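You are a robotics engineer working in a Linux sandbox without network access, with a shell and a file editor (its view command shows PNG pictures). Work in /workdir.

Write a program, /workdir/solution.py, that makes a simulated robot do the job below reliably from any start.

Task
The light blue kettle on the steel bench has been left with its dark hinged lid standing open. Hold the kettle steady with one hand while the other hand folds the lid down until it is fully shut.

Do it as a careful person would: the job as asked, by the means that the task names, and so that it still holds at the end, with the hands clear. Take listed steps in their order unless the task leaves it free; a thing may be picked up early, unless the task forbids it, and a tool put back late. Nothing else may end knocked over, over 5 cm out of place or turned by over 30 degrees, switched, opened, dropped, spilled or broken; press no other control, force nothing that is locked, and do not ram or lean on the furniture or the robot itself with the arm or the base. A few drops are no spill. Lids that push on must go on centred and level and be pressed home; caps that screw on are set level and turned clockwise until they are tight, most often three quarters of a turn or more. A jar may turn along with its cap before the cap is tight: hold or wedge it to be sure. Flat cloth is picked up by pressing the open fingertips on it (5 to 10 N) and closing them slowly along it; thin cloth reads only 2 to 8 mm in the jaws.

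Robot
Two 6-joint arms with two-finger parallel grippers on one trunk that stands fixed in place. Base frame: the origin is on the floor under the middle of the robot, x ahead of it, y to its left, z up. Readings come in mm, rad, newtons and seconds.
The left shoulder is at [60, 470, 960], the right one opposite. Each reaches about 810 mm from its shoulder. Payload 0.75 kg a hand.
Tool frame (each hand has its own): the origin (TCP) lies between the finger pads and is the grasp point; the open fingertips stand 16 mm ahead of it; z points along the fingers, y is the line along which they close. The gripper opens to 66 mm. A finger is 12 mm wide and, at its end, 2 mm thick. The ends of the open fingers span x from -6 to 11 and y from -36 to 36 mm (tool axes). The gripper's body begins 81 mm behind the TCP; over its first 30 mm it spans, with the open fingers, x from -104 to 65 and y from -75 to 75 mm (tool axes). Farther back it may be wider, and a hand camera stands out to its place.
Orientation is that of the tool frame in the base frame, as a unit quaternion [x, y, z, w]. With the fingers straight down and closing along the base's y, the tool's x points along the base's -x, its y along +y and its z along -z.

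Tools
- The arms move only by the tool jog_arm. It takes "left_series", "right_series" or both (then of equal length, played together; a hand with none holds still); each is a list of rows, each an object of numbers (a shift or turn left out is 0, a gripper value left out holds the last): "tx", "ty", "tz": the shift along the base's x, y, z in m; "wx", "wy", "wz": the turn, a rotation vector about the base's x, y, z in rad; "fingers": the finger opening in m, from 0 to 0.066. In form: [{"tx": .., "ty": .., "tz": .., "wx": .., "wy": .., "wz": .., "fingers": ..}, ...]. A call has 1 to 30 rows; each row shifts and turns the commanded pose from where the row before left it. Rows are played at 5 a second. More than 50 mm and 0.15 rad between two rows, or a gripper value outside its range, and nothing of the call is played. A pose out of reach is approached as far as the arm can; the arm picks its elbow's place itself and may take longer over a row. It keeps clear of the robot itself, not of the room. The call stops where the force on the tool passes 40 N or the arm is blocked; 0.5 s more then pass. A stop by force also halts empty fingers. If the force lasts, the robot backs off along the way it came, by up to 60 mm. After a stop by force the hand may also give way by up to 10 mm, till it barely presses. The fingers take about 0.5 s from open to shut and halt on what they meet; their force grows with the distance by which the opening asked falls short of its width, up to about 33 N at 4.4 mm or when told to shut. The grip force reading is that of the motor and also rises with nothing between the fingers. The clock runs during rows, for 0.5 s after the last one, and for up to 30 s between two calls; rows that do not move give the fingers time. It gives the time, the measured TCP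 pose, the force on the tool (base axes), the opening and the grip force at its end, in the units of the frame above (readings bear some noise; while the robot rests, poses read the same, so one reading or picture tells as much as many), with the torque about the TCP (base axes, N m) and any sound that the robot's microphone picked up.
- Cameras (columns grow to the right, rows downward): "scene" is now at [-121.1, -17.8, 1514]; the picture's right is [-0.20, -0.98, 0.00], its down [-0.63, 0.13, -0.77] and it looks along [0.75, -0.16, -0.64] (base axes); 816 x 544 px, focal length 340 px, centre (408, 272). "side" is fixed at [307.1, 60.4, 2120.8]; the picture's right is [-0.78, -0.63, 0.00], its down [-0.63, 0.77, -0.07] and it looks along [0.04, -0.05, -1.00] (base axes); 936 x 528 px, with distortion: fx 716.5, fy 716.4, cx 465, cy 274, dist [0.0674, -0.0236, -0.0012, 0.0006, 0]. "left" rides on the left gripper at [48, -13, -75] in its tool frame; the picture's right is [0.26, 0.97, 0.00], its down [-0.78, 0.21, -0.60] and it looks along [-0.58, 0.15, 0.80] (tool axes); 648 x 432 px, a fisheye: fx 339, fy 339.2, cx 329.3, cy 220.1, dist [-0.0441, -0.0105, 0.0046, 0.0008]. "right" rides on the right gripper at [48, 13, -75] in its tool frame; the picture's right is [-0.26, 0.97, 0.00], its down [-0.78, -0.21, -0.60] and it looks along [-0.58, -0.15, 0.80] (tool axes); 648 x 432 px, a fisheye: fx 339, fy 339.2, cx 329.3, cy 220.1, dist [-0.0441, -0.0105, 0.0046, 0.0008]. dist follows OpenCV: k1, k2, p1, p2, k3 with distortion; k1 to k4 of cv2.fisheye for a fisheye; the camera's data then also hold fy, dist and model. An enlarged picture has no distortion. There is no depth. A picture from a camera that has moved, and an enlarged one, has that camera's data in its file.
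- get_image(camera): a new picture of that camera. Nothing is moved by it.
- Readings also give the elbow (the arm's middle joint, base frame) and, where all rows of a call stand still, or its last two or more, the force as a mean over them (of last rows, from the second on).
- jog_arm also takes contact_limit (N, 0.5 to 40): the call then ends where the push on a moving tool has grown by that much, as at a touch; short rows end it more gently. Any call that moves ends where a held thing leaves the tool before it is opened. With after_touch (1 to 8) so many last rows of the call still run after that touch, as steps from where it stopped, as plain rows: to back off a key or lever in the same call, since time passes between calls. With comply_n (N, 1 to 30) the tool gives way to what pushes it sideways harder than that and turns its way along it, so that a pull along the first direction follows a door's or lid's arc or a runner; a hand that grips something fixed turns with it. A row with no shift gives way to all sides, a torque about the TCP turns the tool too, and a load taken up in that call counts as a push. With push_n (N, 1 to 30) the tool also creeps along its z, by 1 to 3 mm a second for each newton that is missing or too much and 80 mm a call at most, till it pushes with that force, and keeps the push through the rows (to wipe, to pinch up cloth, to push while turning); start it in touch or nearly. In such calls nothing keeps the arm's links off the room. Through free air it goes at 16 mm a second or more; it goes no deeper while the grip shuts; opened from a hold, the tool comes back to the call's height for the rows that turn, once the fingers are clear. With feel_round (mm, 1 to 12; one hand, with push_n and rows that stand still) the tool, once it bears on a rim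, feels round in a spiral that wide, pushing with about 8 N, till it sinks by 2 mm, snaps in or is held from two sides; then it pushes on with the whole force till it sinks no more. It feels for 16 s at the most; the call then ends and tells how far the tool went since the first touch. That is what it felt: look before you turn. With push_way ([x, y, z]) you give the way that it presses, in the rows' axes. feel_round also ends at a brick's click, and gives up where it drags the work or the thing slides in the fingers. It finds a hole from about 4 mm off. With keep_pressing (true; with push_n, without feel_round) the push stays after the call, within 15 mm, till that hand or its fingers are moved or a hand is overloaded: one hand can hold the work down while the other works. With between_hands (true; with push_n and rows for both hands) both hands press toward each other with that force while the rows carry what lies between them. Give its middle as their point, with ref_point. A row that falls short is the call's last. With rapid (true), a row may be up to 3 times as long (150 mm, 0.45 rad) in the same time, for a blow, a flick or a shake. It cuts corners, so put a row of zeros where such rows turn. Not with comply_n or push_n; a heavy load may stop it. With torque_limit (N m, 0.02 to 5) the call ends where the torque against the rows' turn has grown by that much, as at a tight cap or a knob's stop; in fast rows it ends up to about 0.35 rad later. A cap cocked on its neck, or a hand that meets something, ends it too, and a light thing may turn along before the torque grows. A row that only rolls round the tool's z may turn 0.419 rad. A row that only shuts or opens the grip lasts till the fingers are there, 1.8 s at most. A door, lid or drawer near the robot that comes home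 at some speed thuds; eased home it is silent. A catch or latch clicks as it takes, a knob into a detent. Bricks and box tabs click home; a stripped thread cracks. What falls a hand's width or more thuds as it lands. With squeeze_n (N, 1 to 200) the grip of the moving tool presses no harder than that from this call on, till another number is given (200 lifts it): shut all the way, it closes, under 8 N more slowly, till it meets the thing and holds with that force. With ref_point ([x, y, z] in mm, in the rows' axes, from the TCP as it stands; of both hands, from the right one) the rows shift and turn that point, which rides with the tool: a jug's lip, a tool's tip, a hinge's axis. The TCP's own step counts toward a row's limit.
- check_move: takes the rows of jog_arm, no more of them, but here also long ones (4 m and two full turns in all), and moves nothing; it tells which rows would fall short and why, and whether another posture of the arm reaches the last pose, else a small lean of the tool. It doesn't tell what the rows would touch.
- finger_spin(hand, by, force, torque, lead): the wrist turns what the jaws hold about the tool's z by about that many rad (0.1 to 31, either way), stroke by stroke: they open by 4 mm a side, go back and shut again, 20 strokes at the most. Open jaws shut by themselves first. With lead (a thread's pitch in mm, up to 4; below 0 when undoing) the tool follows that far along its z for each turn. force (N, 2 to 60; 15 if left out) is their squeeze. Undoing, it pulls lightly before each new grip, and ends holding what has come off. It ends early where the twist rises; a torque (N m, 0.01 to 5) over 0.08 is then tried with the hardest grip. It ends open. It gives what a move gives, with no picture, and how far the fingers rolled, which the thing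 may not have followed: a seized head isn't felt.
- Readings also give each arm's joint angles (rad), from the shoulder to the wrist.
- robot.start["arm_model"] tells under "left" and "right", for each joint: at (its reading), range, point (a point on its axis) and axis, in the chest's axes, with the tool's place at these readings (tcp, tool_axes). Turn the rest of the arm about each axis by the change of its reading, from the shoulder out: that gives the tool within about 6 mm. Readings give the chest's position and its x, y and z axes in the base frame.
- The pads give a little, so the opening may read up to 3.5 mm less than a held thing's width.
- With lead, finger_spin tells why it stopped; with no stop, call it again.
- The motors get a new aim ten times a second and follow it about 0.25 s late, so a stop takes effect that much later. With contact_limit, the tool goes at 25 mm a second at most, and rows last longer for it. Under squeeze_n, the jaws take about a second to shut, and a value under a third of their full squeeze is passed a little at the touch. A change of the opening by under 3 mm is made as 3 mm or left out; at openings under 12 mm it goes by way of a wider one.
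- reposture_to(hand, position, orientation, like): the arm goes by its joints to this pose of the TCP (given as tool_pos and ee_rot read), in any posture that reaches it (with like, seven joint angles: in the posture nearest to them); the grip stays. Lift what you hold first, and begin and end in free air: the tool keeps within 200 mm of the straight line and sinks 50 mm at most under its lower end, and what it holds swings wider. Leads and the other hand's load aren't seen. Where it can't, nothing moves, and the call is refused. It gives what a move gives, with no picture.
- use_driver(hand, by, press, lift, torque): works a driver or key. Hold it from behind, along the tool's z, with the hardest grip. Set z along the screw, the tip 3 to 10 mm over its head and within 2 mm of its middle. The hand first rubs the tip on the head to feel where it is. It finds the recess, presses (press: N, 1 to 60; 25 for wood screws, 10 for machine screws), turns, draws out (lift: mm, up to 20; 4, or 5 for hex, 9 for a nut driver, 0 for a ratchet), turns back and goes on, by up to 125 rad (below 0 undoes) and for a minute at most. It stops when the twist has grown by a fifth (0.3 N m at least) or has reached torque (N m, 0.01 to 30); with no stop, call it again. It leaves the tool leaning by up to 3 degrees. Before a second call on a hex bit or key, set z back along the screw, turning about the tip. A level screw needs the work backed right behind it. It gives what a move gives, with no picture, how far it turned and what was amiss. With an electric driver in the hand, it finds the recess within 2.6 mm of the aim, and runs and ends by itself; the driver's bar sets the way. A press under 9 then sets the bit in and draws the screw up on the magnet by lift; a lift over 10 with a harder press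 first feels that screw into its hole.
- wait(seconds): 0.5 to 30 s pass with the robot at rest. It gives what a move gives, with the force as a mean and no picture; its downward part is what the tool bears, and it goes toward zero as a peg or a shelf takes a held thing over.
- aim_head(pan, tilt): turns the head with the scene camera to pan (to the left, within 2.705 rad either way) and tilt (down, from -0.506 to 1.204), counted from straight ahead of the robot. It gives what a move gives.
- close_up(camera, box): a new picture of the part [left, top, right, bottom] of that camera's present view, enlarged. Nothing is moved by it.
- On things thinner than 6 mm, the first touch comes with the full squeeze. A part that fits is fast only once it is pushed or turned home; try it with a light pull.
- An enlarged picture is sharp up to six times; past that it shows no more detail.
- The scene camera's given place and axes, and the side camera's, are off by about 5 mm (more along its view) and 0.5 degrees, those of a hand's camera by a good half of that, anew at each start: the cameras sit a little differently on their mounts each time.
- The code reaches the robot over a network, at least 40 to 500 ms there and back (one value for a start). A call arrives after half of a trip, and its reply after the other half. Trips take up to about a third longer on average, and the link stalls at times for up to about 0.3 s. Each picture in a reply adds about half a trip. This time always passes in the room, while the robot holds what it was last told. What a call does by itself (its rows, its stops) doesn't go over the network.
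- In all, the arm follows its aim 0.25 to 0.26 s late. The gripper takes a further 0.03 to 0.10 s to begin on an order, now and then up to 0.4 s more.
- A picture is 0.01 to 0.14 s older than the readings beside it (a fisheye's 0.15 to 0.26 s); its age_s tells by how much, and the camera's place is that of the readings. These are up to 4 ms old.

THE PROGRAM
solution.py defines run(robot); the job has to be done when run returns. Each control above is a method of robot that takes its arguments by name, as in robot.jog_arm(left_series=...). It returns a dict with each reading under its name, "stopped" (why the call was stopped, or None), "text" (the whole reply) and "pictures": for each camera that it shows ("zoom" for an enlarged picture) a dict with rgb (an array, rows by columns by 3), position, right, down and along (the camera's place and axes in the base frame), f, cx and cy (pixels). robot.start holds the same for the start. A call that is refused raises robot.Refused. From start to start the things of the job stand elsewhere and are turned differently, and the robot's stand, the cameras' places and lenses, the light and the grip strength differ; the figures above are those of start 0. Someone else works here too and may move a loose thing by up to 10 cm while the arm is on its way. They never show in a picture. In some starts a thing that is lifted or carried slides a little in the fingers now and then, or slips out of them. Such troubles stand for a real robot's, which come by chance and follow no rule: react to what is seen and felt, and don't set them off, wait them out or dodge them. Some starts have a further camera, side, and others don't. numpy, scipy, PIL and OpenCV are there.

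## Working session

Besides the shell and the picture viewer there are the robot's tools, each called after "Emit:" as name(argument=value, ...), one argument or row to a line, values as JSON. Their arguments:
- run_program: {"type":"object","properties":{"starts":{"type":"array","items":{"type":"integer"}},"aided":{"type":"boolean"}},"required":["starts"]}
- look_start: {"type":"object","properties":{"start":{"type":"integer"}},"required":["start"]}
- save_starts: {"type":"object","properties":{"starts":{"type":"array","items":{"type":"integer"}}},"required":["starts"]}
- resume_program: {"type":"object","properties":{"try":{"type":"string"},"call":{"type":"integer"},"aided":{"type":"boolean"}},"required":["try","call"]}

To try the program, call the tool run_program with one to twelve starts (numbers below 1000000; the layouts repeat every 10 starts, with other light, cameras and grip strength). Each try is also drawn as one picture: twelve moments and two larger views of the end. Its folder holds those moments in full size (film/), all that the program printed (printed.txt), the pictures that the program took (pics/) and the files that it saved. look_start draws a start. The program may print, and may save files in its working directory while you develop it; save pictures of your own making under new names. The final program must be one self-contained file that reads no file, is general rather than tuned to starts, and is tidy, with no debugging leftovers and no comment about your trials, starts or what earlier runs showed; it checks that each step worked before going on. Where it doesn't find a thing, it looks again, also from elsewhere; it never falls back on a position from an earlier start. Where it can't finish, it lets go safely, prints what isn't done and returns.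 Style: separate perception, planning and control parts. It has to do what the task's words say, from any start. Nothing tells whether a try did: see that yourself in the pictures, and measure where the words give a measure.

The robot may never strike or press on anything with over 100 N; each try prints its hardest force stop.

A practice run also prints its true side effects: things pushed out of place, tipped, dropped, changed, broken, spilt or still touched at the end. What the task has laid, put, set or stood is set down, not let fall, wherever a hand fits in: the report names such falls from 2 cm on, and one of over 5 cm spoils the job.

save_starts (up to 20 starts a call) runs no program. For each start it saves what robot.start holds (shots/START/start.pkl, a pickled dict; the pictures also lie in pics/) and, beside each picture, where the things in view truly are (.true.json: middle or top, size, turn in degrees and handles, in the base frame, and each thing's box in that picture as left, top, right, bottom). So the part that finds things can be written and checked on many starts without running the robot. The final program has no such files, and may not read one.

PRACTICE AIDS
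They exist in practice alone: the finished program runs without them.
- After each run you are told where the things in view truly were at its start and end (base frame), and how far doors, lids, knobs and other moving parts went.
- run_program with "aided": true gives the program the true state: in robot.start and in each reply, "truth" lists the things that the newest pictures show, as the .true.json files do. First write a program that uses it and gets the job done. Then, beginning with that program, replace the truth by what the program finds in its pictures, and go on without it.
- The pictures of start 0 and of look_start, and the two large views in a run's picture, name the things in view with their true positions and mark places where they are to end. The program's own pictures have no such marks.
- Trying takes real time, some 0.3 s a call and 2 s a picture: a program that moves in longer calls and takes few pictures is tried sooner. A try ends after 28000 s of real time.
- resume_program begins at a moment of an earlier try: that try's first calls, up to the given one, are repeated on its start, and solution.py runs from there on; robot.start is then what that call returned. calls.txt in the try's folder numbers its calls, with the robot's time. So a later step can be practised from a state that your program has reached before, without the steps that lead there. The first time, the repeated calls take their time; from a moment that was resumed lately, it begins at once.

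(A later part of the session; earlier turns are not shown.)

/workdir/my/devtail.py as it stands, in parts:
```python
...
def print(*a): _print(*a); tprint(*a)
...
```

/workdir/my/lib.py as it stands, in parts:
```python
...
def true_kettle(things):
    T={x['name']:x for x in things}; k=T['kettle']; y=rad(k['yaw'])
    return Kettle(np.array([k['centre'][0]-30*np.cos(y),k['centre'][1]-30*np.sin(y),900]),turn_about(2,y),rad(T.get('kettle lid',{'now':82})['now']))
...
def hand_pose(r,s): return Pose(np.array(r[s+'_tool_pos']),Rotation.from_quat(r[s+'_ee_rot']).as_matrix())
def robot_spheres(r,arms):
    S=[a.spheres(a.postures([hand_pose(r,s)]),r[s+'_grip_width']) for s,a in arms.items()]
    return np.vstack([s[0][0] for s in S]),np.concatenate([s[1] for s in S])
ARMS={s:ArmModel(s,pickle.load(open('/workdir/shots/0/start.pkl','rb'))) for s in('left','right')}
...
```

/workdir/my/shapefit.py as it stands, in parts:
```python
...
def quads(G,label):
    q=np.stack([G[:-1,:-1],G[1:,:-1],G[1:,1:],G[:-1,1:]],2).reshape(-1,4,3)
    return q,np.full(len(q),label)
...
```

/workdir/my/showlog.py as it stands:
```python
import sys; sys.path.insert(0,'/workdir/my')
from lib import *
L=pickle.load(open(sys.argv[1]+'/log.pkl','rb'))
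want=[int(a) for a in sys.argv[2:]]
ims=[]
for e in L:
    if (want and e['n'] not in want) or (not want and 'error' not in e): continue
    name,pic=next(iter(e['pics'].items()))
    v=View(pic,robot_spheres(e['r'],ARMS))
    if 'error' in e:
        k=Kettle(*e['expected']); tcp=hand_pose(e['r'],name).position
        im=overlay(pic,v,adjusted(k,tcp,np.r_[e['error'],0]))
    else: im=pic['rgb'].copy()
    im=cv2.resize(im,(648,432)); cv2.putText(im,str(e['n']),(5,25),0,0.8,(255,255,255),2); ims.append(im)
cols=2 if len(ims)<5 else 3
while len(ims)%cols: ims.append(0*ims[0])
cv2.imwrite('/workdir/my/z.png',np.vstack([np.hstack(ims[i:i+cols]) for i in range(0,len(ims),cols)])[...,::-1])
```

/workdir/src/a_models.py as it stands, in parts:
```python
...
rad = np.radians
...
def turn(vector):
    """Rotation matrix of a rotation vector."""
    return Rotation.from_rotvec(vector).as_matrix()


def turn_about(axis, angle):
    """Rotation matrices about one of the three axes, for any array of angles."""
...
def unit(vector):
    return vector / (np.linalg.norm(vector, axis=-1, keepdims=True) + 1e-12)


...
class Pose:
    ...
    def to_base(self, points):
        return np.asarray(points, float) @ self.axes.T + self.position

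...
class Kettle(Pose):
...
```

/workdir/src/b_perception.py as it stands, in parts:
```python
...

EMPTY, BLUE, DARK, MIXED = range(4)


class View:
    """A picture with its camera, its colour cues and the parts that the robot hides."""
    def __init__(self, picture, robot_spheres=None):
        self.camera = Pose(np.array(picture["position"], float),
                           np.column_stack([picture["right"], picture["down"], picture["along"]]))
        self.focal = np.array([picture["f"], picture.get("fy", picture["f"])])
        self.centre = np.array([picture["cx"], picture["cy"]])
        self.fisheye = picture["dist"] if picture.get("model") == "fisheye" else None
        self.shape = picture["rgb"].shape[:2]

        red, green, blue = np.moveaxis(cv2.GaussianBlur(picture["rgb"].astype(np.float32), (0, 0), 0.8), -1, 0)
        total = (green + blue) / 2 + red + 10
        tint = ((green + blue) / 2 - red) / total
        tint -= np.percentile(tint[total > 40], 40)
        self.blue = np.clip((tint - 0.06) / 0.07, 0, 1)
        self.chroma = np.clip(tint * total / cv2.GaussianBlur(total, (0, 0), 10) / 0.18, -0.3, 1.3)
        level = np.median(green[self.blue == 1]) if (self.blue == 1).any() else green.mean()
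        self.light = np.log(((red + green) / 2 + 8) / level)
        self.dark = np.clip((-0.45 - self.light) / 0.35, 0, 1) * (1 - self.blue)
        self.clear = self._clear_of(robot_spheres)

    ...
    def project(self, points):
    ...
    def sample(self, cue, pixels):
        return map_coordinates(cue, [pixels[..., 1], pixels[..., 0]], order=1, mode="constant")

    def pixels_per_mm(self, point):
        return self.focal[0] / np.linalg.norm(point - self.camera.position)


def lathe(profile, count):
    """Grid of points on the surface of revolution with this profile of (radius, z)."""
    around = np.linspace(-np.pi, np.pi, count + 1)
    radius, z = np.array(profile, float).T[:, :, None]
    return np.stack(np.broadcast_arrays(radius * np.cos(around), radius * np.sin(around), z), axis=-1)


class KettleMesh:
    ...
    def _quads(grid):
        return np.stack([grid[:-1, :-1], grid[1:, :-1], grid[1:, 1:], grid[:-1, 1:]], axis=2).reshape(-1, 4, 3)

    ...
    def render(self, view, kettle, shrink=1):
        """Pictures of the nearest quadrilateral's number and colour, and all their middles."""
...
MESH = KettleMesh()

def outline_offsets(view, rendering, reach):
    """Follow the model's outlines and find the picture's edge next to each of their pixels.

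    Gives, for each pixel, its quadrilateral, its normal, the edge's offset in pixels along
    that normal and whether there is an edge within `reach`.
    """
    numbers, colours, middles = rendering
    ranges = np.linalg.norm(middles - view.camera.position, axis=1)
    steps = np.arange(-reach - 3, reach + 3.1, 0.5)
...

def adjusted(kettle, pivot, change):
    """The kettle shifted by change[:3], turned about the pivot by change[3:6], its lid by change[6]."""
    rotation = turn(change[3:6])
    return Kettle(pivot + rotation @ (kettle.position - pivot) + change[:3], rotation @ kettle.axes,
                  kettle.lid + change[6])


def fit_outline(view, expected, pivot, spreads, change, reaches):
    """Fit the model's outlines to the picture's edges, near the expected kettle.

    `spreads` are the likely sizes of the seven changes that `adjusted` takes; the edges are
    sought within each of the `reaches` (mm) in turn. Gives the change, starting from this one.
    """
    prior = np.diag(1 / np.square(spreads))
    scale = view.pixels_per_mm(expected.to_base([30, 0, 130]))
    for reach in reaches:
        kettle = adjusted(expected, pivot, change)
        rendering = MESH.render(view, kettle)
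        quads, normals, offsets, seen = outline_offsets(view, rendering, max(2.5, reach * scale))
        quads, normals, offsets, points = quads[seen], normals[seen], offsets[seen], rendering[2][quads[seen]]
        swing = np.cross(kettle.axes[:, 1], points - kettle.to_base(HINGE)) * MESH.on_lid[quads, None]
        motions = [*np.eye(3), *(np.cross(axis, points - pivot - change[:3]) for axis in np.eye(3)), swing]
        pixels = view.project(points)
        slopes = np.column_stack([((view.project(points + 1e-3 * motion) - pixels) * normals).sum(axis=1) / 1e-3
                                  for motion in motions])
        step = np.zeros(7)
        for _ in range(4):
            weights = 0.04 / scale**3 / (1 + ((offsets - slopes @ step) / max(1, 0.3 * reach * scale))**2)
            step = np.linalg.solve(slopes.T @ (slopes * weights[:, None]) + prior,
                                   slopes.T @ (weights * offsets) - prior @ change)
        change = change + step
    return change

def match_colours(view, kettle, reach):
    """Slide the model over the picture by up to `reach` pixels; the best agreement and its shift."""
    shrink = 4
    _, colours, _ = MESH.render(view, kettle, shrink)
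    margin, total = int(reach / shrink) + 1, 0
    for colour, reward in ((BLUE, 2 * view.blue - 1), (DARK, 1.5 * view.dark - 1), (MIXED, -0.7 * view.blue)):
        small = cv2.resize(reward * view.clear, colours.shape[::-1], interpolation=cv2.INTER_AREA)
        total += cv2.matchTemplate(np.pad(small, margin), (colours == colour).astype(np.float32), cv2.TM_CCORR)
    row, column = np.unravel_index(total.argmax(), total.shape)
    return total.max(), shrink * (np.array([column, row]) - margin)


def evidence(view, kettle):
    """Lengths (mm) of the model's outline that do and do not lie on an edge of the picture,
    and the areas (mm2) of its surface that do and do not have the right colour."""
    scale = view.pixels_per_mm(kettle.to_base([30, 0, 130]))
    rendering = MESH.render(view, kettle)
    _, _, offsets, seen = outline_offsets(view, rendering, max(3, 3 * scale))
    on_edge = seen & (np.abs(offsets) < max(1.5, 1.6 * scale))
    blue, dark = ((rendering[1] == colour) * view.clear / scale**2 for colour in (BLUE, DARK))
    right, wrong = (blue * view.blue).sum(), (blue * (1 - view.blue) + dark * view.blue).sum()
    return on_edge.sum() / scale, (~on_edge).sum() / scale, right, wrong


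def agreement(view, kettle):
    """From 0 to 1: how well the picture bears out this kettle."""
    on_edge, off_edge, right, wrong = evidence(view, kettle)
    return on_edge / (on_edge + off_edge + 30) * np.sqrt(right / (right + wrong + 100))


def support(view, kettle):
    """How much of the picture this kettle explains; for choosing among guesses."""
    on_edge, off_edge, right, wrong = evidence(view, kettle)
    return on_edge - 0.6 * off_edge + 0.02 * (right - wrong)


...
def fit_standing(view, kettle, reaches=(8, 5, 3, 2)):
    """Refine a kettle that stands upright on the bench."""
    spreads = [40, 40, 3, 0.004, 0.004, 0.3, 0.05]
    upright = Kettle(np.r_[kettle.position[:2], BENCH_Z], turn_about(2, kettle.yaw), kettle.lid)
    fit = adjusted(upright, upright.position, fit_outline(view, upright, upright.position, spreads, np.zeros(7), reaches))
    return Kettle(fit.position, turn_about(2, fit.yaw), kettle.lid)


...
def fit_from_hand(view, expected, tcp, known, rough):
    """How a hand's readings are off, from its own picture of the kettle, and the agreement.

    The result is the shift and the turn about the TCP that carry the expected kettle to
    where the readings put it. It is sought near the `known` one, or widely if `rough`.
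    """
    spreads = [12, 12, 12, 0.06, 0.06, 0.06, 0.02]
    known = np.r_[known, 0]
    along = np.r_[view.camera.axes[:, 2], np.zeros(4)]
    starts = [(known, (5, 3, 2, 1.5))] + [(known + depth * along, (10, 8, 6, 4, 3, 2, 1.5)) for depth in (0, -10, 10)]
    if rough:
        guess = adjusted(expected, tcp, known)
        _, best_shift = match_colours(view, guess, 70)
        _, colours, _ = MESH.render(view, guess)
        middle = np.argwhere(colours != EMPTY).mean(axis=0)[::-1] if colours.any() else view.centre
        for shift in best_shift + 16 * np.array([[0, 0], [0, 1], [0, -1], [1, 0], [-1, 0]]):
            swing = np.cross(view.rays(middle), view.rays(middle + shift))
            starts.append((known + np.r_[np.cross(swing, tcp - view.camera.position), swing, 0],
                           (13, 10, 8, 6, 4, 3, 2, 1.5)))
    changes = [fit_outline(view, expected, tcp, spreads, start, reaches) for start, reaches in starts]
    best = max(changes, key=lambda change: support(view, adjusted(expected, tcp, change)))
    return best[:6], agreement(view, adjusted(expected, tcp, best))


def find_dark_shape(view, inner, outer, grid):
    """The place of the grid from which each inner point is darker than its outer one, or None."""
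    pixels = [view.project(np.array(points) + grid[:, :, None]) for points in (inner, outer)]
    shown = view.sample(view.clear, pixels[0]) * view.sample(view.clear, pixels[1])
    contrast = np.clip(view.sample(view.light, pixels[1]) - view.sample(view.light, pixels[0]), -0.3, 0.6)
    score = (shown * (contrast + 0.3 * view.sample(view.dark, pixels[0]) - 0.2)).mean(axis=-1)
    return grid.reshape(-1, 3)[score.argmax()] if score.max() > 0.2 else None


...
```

View /workdir/my/z.png

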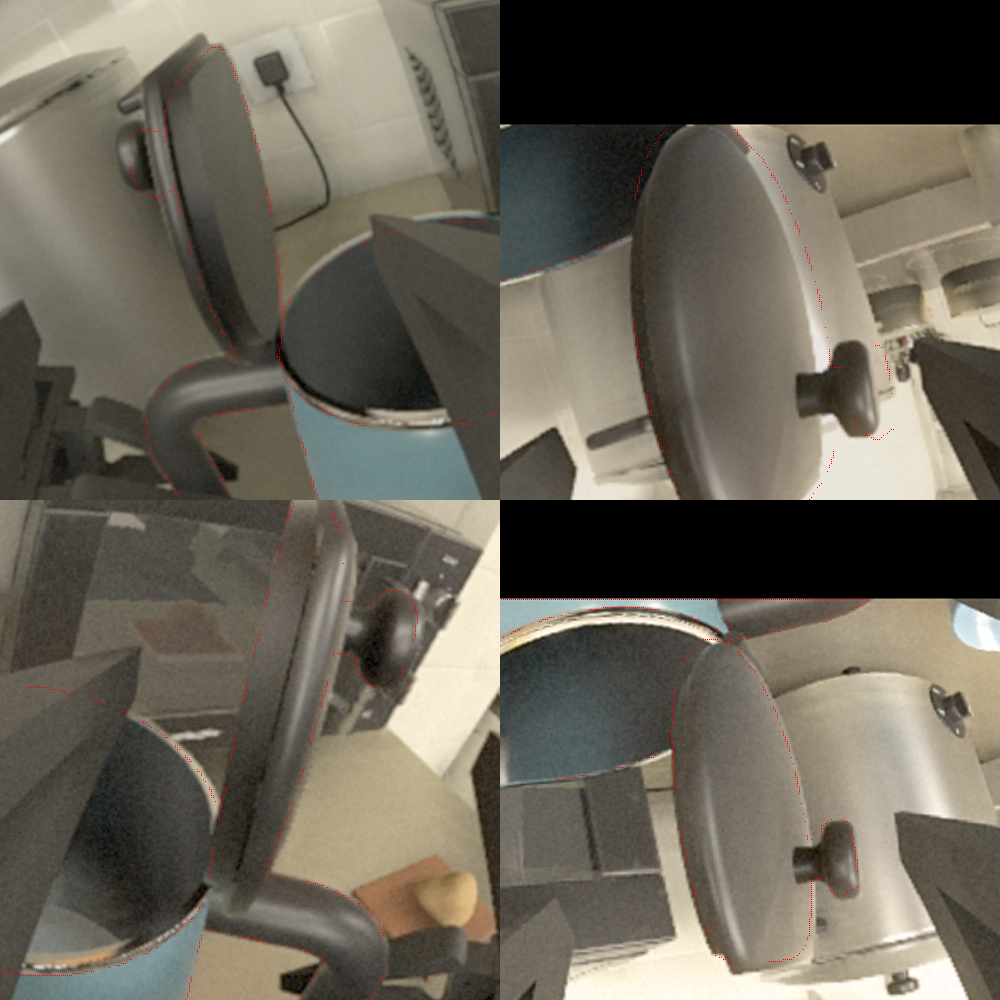

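```bash
cd /workdir; export OMP_NUM_THREADS=1; cat > my/bundle.py <<'EOF'
import sys; sys.path.insert(0,'/workdir/my')
import lib; from lib import *
np.set_printoptions(precision=1,suppress=True)
P0=dict(r17=(77.4,.15),r50=(75.3,.3),r90=(70.4,.3),r140=(65,.3),r194=(59,.5),zfoot=(17,1),rfoot=(75.4,1),zring=(194,1),zrim=(196,.1),rrim=(59,1),
 sp=(23,2),spz=(150,5),spw=(.3,.05),sprise=(0,2),
 hux=(93.1,2),huz=(152.9,2),hur=(28.7,2),hlx=(94.9,2),hlz=(74.5,2),hlr=(31.2,2),h0=(178.5,2),h1=(37.2,2),hr=(11,.5),
 hx=(60,2),hz=(199,2),open=(82,.1),cx=(0,1.5),R=(60,2),flat=(43.5,2),zb=(-9,3),fp=(.88,.05),fp2=(.91,.03),zf=(-2.5,2),ze=(0,2),z1=(3,2),z2=(5.5,2),z3=(8.5,2),z4=(9.5,2),
 kx=(-14.5,2),ks=(5.5,1),kz0=(18,2),kr=(11.8,1),kz1=(23.5,2),kr2=(9.5,1),kz2=(27,2))
names=list(P0); x0=np.array([P0[n][0] for n in names],float); sd=np.array([P0[n][1] for n in names],float)
class M(KettleMesh):
    def __init__(s,x):
        p=s.p=type('P',(),dict(zip(names,x)))
        z=[p.zfoot,24,50,70,90,110,130,150,165,175,185,p.zring,p.zrim]
        r=np.interp(z,[17,24,50,90,140,194],[p.r17,p.r17-.1,p.r50,p.r90,p.r140,p.r194]); r[-1]=p.rrim
        wall=lathe(np.c_[r,z],60); a=np.arctan2(wall[...,1],-wall[...,0]); w=np.clip((wall[...,2]-p.spz)/(196-p.spz),0,1)**2*np.exp(-(a/p.spw)**2)
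        wall[...,:2]+=(p.sp*w)[...,None]*unit(wall[...,:2]); wall[...,2]+=p.sprise*w
        mouth=np.stack([wall[-1]*[q,q,1] for q in (1,.7,.35,0)]); foot=lathe([(p.rfoot,0),(p.r17,p.zfoot)],48)
        b=np.linspace(0,np.pi/2,5); up=np.c_[p.hux+p.hur*np.sin(b),p.huz+p.hur*np.cos(b)]; lo=np.c_[p.hlx+p.hlr*np.cos(b),p.hlz-p.hlr*np.sin(b)]
        line=np.vstack([np.linspace([62,p.h0],up[0],4)[:-1],up,np.linspace(up[-1],lo[0],7)[1:-1],lo,np.linspace(lo[-1],[75,p.h1],4)[1:]])
        t=unit(np.gradient(line,axis=0)); ring=p.hr*np.exp(1j*np.linspace(0,2*np.pi,13))
        handle=np.stack(np.broadcast_arrays(line[:,:1]-t[:,1:]*ring.real,ring.imag,line[:,1:]+t[:,:1]*ring.real),axis=-1)
        g=lathe([(0,p.zb),(.5,p.zb),(p.fp,p.zb),(p.fp2,p.zf),(.99,p.zf),(1,p.ze),(.96,p.z1),(.85,p.z2),(.5,p.z3),(0,p.z4)],40)
        g[...,:2]*=np.minimum(p.R,p.flat/np.maximum(-unit(g[5,:,:2])[:,:1],1e-3)); g=g+[p.cx-p.hx,0,199-p.hz]
        knob=lathe([(p.ks,9),(p.ks,p.kz0),(p.kr-1.5,p.kz0+2),(p.kr,p.kz1),(p.kr2,p.kz2),(0,p.kz2+.5)],12)+[p.kx-p.hx,0,199-p.hz]
        fixed=[(foot,DARK),(wall[:-1],BLUE),(wall[-2:],MIXED),(mouth,MIXED),(handle,DARK)]
        parts=[(s._quads(q),c) for q,c in fixed+[(g,DARK),(knob,DARK)]]
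        s.quads=np.concatenate([q for q,_ in parts]); s.colours=np.concatenate([np.full(len(q),c) for q,c in parts]); s.on_lid=np.arange(len(s.quads))>=sum(len(q) for q,_ in parts[:5])
    def placed(s,k):
        q=s.quads.copy(); q[s.on_lid]=Pose(np.array([s.p.hx,0,s.p.hz]),turn_about(1,k.lid+(k.lid>.5)*rad(s.p.open-82))).to_base(q[s.on_lid]); return k.to_base(q)
if __name__=='__main__':
    D=[]
    for run in sorted(glob.glob('runs/008_*'))+['runs/007_start4']:
        L=pickle.load(open(run+'/log.pkl','rb'))
        for e in L:
            if 'error' in e:
                name,pic=next(iter(e['pics'].items())); v=View(pic,robot_spheres(e['r'],ARMS)); k=adjusted(Kettle(*e['expected']),hand_pose(e['r'],name).position,np.r_[e['error'],0])
                if agreement(v,k)>.25: D.append([v,k,pic,run[9:]+' %d'%e['n']])
        Z=[e for e in L if 'zoom' in e['pics']]
        for e in (Z[0],Z[-1]):
            pic=e['pics']['zoom']; v=View(pic,robot_spheres(e['r'],ARMS)); T=true_kettle(list(e['T'].values())); k=fit_standing(v,T,(20,14,10,8,5,3,2))
            if agreement(v,k)>.4: D.append([v,k,pic,run[9:]+' z%d'%e['n']])
    print(len(D),np.mean([agreement(d[0],d[1]) for d in D]))
    x=x0.copy()
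    for reach in (5,5,4,4,3,3,2.5,2,2,2,1.5,1.5):
        m=lib.MESH=M(x); ms=[M(x+1e-3*sd*e) for e in np.eye(len(x))]
        H=np.eye(len(x)); g=-(x-x0)/sd; keep=[]
        for d in D:
            v,k=d[:2]; sc=v.pixels_per_mm(k.to_base([30,0,130])); R=m.render(v,k); q,n,o,seen=outline_offsets(v,R,max(2.5,reach*sc)); q,n,o=q[seen],n[seen],o[seen]
            pts=R[2][q]; px=v.project(pts); piv=k.to_base([30,0,150])
            A=np.column_stack([((v.project(pts+1e-3*mo)-px)*n).sum(1)/1e-3 for mo in [*np.eye(3),*(np.cross(a,pts-piv) for a in np.eye(3))]])
            B=np.column_stack([((v.project(mm.placed(k)[q].mean(1))-px)*n).sum(1)/1e-3 for mm in ms])
            w=.02/sc**3/(1+(o/max(1,.3*reach*sc))**2); AA=A.T@(A*w[:,None])+np.diag(1/np.square([5,5,5,.03,.03,.03])); AB=A.T@(B*w[:,None]); Ao=A.T@(w*o)
            H+=B.T@(B*w[:,None])-AB.T@np.linalg.solve(AA,AB); g+=B.T@(w*o)-AB.T@np.linalg.solve(AA,Ao); keep.append((AA,AB,Ao,piv))
        s=np.linalg.solve(H,g); x=x+s*sd
        for d,(AA,AB,Ao,piv) in zip(D,keep): d[1]=adjusted(d[1],piv,np.r_[np.linalg.solve(AA,Ao-AB@s),0])
        lib.MESH=M(x); a=[agreement(d[0],d[1]) for d in D]; print(reach,np.mean(a).round(3),np.sort(a)[:6].round(2)*100,flush=True)
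    e=np.sqrt(np.diag(np.linalg.inv(H)))*sd
    print(' '.join(f'{n}={v:.2f}±{u:.1f}' for n,v,u in zip(names,x,e)))
    pickle.dump((x,[(d[1].position,d[1].axes,d[1].lid,d[2],d[3]) for d in D]),open('my/bundle.pkl','wb'))
EOF
time python3 my/bundle.py
```

```text
82 0.6910671559953566
5 0.687 [23. 28. 30. 31. 31. 32.]
5 0.704 [24. 31. 31. 32. 32. 34.]
4 0.723 [26. 31. 31. 32. 33. 34.]
4 0.735 [32. 32. 33. 33. 34. 35.]
3 0.741 [32. 33. 34. 34. 36. 38.]
3 0.742 [33. 33. 34. 34. 36. 38.]
2.5 0.742 [32. 32. 33. 34. 35. 38.]
2 0.743 [32. 32. 34. 35. 35. 38.]
2 0.743 [32. 32. 34. 34. 35. 38.]
2 0.743 [32. 33. 34. 34. 35. 38.]
1.5 0.743 [32. 32. 34. 34. 35. 38.]
1.5 0.743 [32. 33. 34. 34. 35. 37.]
r17=77.45±0.1 r50=75.45±0.2 r90=70.72±0.2 r140=65.27±0.2 r194=58.83±0.2 zfoot=17.60±0.8 rfoot=74.19±0.4 zring=193.63±0.6 zrim=195.99±0.1 rrim=57.18±0.4 sp=22.58±1.0 spz=149.05±4.5 spw=0.30±0.0 sprise=0.11±0.8 hux=92.87±0.7 huz=153.11±0.7 hur=29.04±0.7 hlx=94.74±1.0 hlz=75.25±0.8 hlr=30.39±1.0 h0=178.16±0.5 h1=38.01±1.1 hr=10.88±0.1 hx=61.47±0.4 hz=199.23±0.5 open=82.00±0.1 cx=-0.03±0.6 R=58.01±0.2 flat=42.51±0.4 zb=-6.61±0.6 fp=0.88±0.0 fp2=0.90±0.0 zf=0.08±0.8 ze=1.13±0.9 z1=1.55±0.9 z2=4.93±1.1 z3=9.75±1.1 z4=8.91±1.2 kx=-13.62±0.7 ks=5.05±0.4 kz0=17.82±0.7 kr=11.54±0.4 kz1=24.34±0.9 kr2=9.41±0.8 kz2=26.64±0.7
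real	1m7.647s
user	1m6.878s
sys	0m0.668s
```

```bash
cd /workdir; export OMP_NUM_THREADS=1; cat > /tmp/a.py <<'EOF'
import sys; sys.path.insert(0,'/workdir/my')
from bundle import *
x,D=pickle.load(open('my/bundle.pkl','rb')); m=lib.MESH=M(x); ims=[]
for d in D:
    if d[4] not in ('start10 37','start18 81','start13 39','start16 31','start12 36','start17 34'): continue
    pic=d[3]; v=View(pic); kk=Kettle(*d[:3]); print(d[4],np.round(evidence(v,kk)))
    u=v.project(kk.to_base([55,0,235])); A=np.array([[1.5,0,220-1.5*u[0]],[0,1.5,220-1.5*u[1]]])
    g=cv2.warpAffine((255*(pic['rgb']/255.)**0.6).astype(np.uint8),A,(440,440),flags=cv2.INTER_CUBIC)
    L=cv2.warpAffine(m.render(v,kk)[1].astype(np.uint8),A,(440,440),flags=cv2.INTER_NEAREST); ed=(L!=np.roll(L,1,0))|(L!=np.roll(L,1,1)); ed[::2,::2]=False; g[ed]=(255,0,0); ims.append(g)
cv2.imwrite('my/z.png',np.vstack([np.hstack(ims[:3]),np.hstack(ims[3:])])[...,::-1])
EOF
python3 /tmp/a.py
```

```text
start10 37 [ 826.  523. 7876. 5133.]
start12 36 [236. 384. 920. 171.]
start13 39 [ 724.  482. 5187. 3068.]
start16 31 [ 299.  427. 1797.  107.]
start17 34 [ 377.  691. 5384. 3576.]
start18 81 [210. 328. 720.  53.]
```

View /workdir/my/z.png

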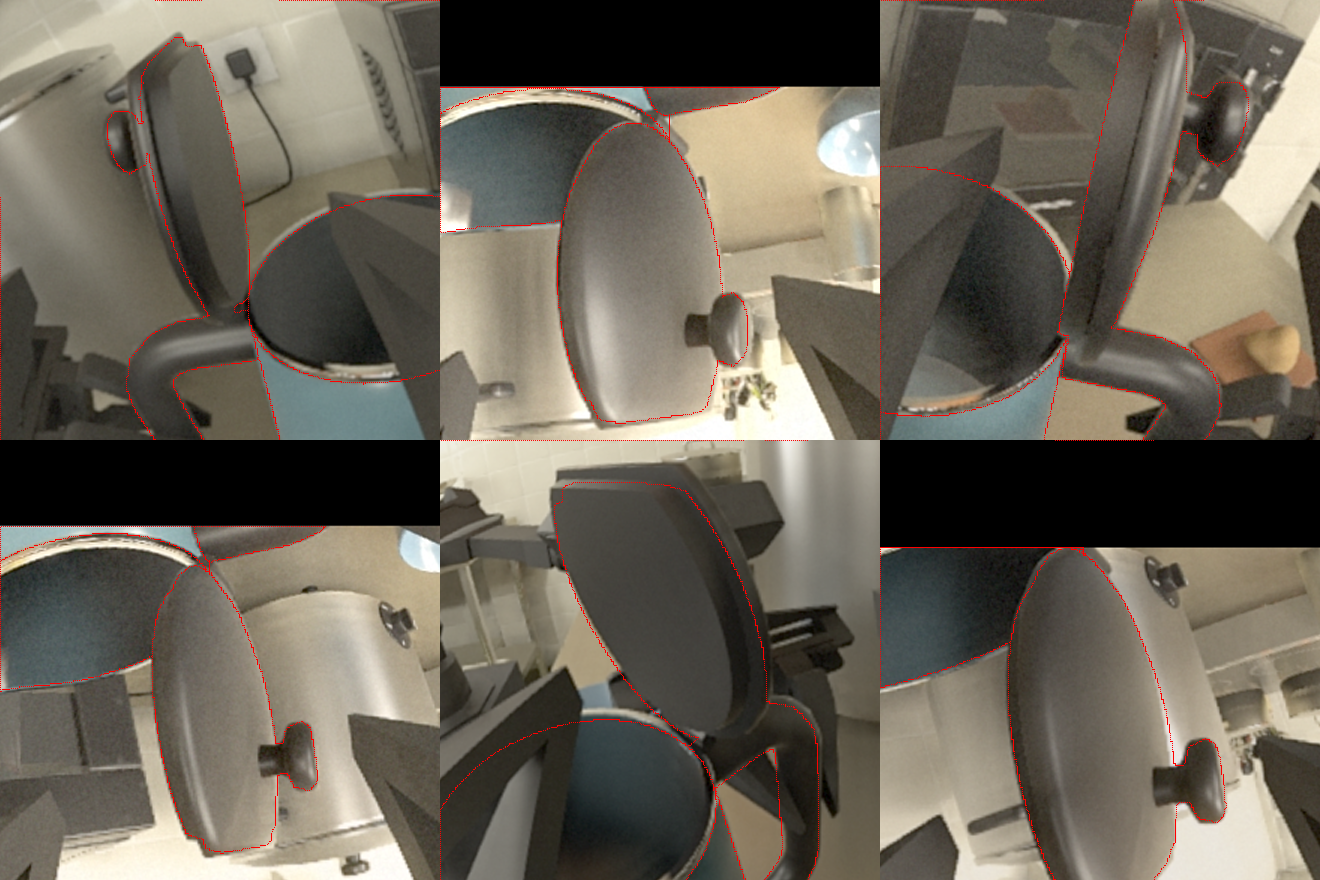

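```bash
cd /workdir; export OMP_NUM_THREADS=1; python3 - <<'EOF'
p='src/b_perception.py'; s=open(p).read()
old=s[s.index("def outline_offsets"):s.index("def adjusted")]
new='''def nearest_edges(view, cue, reverse, pixels, normals, reach):
    """Offsets (pixels) along the normals to the likeliest rise of the cue, and its steepness.

    A fall counts too, weighted by `reverse`.
    """
    steps = np.arange(-reach - 3, reach + 3.1, 0.5)
    lines = pixels[:, None] + steps[:, None] * normals[:, None]
    slopes = 2 * gaussian_filter1d(view.sample(cue, lines), 2, axis=1, order=1)
    slopes = np.maximum(slopes, -reverse * slopes) * view.sample(view.clear, lines)
    best = (np.minimum(slopes, 0.3) * np.exp(-0.5 * (steps / reach)**2) + 0.1 * slopes)[:, 4:-4].argmax(axis=1) + 4
    for _ in range(3):
        before, peak, after = (slopes[np.arange(len(best)), best + shift] for shift in (-1, 0, 1))
        between = (after - before) / np.maximum(4 * peak - 2 * before - 2 * after, 1e-6)
        offsets = steps[best] + 0.5 * np.clip(between, -1, 1)
        best = np.clip(best + (after > peak) - (before > peak), 1, len(steps) - 2)
    return offsets, peak


def outline_offsets(view, rendering, reach):
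    """Follow the model's outlines and find the picture's edge next to each of their pixels.

    Gives, for each pixel, its point on the model, its normal, the length (mm) that it spans,
    the edge's offset (mm) along the normal and whether there is an edge within about `reach` mm.
    """
    numbers, colours, middles = rendering
    ranges = np.linalg.norm(middles - view.camera.position, axis=1)
    found = []
    for colour, cue, reverse, least_step in ((BLUE, -view.chroma, 0, 0.07), (DARK, view.shade, 0.6, 0.04),
                                             (MIXED, view.shade, 0.6, 0.04)):
        area = (colours == colour).astype(np.uint8)
        rows, columns = np.nonzero(area - cv2.erode(area, cv2.getStructuringElement(cv2.MORPH_CROSS, (3, 3))))
        soft = cv2.GaussianBlur(area.astype(np.float32), (0, 0), 1.5)
        normals = -unit(np.column_stack([cv2.Sobel(soft, -1, *order)[rows, columns] for order in ((1, 0), (0, 1))]))
        pixels = np.c_[columns, rows]
        beyond = tuple(np.clip(np.round(pixels + 2.5 * normals).astype(int)[:, ::-1], 0, np.array(view.shape) - 1).T)
        usable = colours[beyond] != BLUE if colour == BLUE else colours[beyond] == EMPTY
        usable &= view.sample(view.clear, pixels + 3 * normals) * view.sample(view.clear, pixels - 3 * normals) > 0.5
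        inner, outer = numbers[rows, columns][usable], numbers[beyond][usable]
        quads = np.where((outer >= 0) & (ranges[outer] < ranges[inner] - 3), outer, inner)
        spans = ranges[quads] / view.focal[0]
        reach_pixels = np.clip(reach / spans.mean(), 2.5, 50) if len(spans) else 2.5
        offsets, steepness = nearest_edges(view, cue, reverse, pixels[usable], normals[usable], reach_pixels)
        found.append((quads, normals[usable], spans, offsets * spans, steepness > least_step))
    return [np.concatenate(column) for column in zip(*found)]


'''
s=s.replace(old,new)
s=s.replace("""        self.dark = np.clip(""","""        self.shade = np.log(np.minimum((red + green) / 2, SHADE_TOP) + 15)
        self.dark = np.clip(""")
s=s.replace("EMPTY, BLUE, DARK, MIXED = range(4)","EMPTY, BLUE, DARK, MIXED = range(4)\nSHADE_TOP = 170")
old=s[s.index("def adjusted"):s.index("def match_colours")]
new='''def adjusted(kettle, pivot, change):
    """The kettle shifted by change[:3] and turned about the pivot by change[3:]."""
    rotation = turn(change[3:])
    return Kettle(pivot + rotation @ (kettle.position - pivot) + change[:3], rotation @ kettle.axes, kettle.lid)


def fit_outline(view, expected, pivot, spreads, change, reaches):
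    """Fit the model's outlines to the picture's edges, near the expected kettle.

    `spreads` are the likely sizes of the six changes that `adjusted` takes; the edges are
    sought within each of the `reaches` (mm) in turn. Gives the change, starting from this one.
    """
    prior = np.diag(1 / np.square(spreads))
    for reach in reaches:
        rendering = MESH.render(view, adjusted(expected, pivot, change))
        quads, normals, spans, offsets, seen = outline_offsets(view, rendering, reach)
        points, normals, spans, offsets = rendering[2][quads[seen]], normals[seen], spans[seen], offsets[seen]
        motions = [*np.eye(3), *(np.cross(axis, points - pivot - change[:3]) for axis in np.eye(3))]
        pixels = view.project(points)
        slopes = np.column_stack([((view.project(points + 1e-3 * motion) - pixels) * normals).sum(axis=1) * spans / 1e-3
                                  for motion in motions])
        step = np.zeros(6)
        for _ in range(4):
            weights = 0.04 * spans / (1 + ((offsets - slopes @ step) / max(0.7, 0.3 * reach))**2)
            step = np.linalg.solve(slopes.T @ (slopes * weights[:, None]) + prior,
                                   slopes.T @ (weights * offsets) - prior @ change)
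        change = change + step
    return change


'''
s=s.replace(old,new)
s=s.replace("""    _, _, offsets, seen = outline_offsets(view, rendering, max(3, 3 * scale))
    on_edge = seen & (np.abs(offsets) < max(1.5, 1.6 * scale))
""","""    _, _, spans, offsets, seen = outline_offsets(view, rendering, 3)
    on_edge = seen & (np.abs(offsets) < np.maximum(1.5 * spans, 1.6))
""")
s=s.replace("    return on_edge.sum() / scale, (~on_edge).sum() / scale, right, wrong","    return spans[on_edge].sum(), spans[~on_edge].sum(), right, wrong")
s=s.replace("spreads = [40, 40, 3, 0.004, 0.004, 0.3, 0.05]","spreads = [40, 40, 3, 0.004, 0.004, 0.3]").replace("spreads, np.zeros(7), reaches","spreads, np.zeros(6), reaches")
old=s[s.index("    spreads = [12, 12, 12, 0.06"):s.index("def find_dark_shape")]
new='''    def fitted(start, reaches):
        return fit_outline(view, expected, tcp, [14, 14, 14, 0.06, 0.06, 0.06], start, reaches)

    def ranked(changes):
        return sorted(changes, key=lambda change: -support(view, adjusted(expected, tcp, change)))

    sideways = (-30, -15, 0, 15, 30) if rough else (0,)
    shifts = np.array(list(product(sideways, sideways, (-14, 0, 14))), float) @ view.camera.axes.T
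    rough_fits = ranked(fitted(known + np.r_[shift, 0, 0, 0], (12, 9, 6, 4)) for shift in shifts)[:4]
    best = ranked(fitted(start, (5, 4, 3, 2, 1.5)) for start in rough_fits + [known])[0]
    return best, agreement(view, adjusted(expected, tcp, best))


'''
s=s.replace(old,new)
open(p,'w').write(s)

p='my/bundle.py'; s=open(p).read()
s=s.replace("q,n,o,seen=outline_offsets(v,R,max(2.5,reach*sc)); q,n,o=q[seen],n[seen],o[seen]","q,n,sp,o,seen=outline_offsets(v,R,reach); q,n,o,sp=q[seen],n[seen]*sp[seen,None],o[seen],sp[seen]")
s=s.replace("w=.02/sc**3/(1+(o/max(1,.3*reach*sc))**2)","w=.04*sp/(1+(o/max(.7,.3*reach))**2)")
s=s.replace("np.r_[np.linalg.solve(AA,Ao-AB@s),0]","np.linalg.solve(AA,Ao-AB@s)").replace("np.r_[e['error'],0]","e['error'][:6]")
s=s.replace("hx=(60,2),hz=(199,2),open=(82,.1),cx=(0,1.5),R=(60,2),flat=(43.5,2),zb=(-9,3),fp=(.88,.05),fp2=(.91,.03),zf=(-2.5,2),ze=(0,2),z1=(3,2),z2=(5.5,2),z3=(8.5,2),z4=(9.5,2)",
 "hx=(61.5,2),hz=(199,2),open=(82,.1),cx=(0,.5),R=(60,2),flat=(45,2),zb=(-7.5,2),fp=(.86,.05),fp2=(.91,.02),zf=(-1,1),ze=(1.5,.7),z1=(4,.7),z2=(6,1),z3=(8.5,1),z4=(9.5,.7)")
s=s.replace("""    for reach in (5,5,4,4,3,3,2.5,2,2,2,1.5,1.5):
        m=lib.MESH=M(x);""","""    for it,reach in enumerate((4,4,3,3,3,3,2.5,2,2,2,1.5,1.5)):
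        m=lib.MESH=M(x)
        if it in (0,4):
            for d in D:
                if d[0].fisheye is not None:
                    c,a=fit_from_hand(d[0],d[1],d[0].camera.to_base([0,0,90]),np.zeros(6),False); d[1]=adjusted(d[1],d[0].camera.to_base([0,0,90]),c)
       """)
open(p,'w').write(s)
EOF
sed -i "s/np.r_\[e\['error'\],0\]/e['error'][:6]/" my/showlog.py
time python3 my/bundle.py; python3 /tmp/a.py
```

```text
83 0.7307994121623583
4 0.804 [40. 54. 56. 59. 66. 71.]
4 0.81 [41. 56. 56. 59. 62. 71.]
3 0.812 [41. 56. 57. 60. 64. 71.]
3 0.812 [41. 57. 57. 59. 65. 71.]
3 0.812 [41. 54. 56. 58. 64. 72.]
3 0.813 [41. 55. 56. 57. 64. 71.]
2.5 0.812 [41. 54. 56. 57. 64. 72.]
2 0.811 [41. 53. 56. 57. 65. 71.]
2 0.811 [41. 53. 56. 57. 65. 71.]
2 0.811 [41. 53. 56. 58. 65. 71.]
1.5 0.811 [41. 53. 56. 57. 65. 71.]
1.5 0.811 [41. 53. 56. 57. 65. 71.]
r17=77.49±0.1 r50=75.53±0.2 r90=70.86±0.1 r140=65.38±0.1 r194=58.73±0.2 zfoot=18.07±0.7 rfoot=73.77±0.3 zring=193.47±0.5 zrim=195.97±0.1 rrim=56.41±0.3 sp=23.24±0.8 spz=148.74±4.1 spw=0.30±0.0 sprise=0.67±0.5 hux=92.72±0.6 huz=152.94±0.6 hur=29.03±0.6 hlx=94.79±0.8 hlz=75.33±0.7 hlr=30.45±0.9 h0=177.97±0.4 h1=38.40±0.8 hr=10.87±0.1 hx=61.70±0.3 hz=199.30±0.3 open=82.01±0.1 cx=0.09±0.3 R=58.26±0.1 flat=42.32±0.3 zb=-6.82±0.5 fp=0.88±0.0 fp2=0.91±0.0 zf=-0.51±0.5 ze=1.25±0.5 z1=3.67±0.5 z2=6.04±0.5 z3=8.92±0.6 z4=9.74±0.6 kx=-13.01±0.5 ks=5.14±0.4 kz0=17.56±0.6 kr=11.87±0.4 kz1=24.47±0.7 kr2=9.67±0.7 kz2=27.08±0.5
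start10 37 [ 901.  339. 7834. 5227.]
start12 36 [339. 146. 917. 188.]
start13 39 [ 636.  345. 5152. 3061.]
start16 31 [ 487.   84. 1787.  109.]
start17 34 [ 550.  375. 5066. 3509.]
start18 81 [381.  36. 726.  48.]
real	2m33.577s
user	2m32.882s
sys	0m0.624s
```

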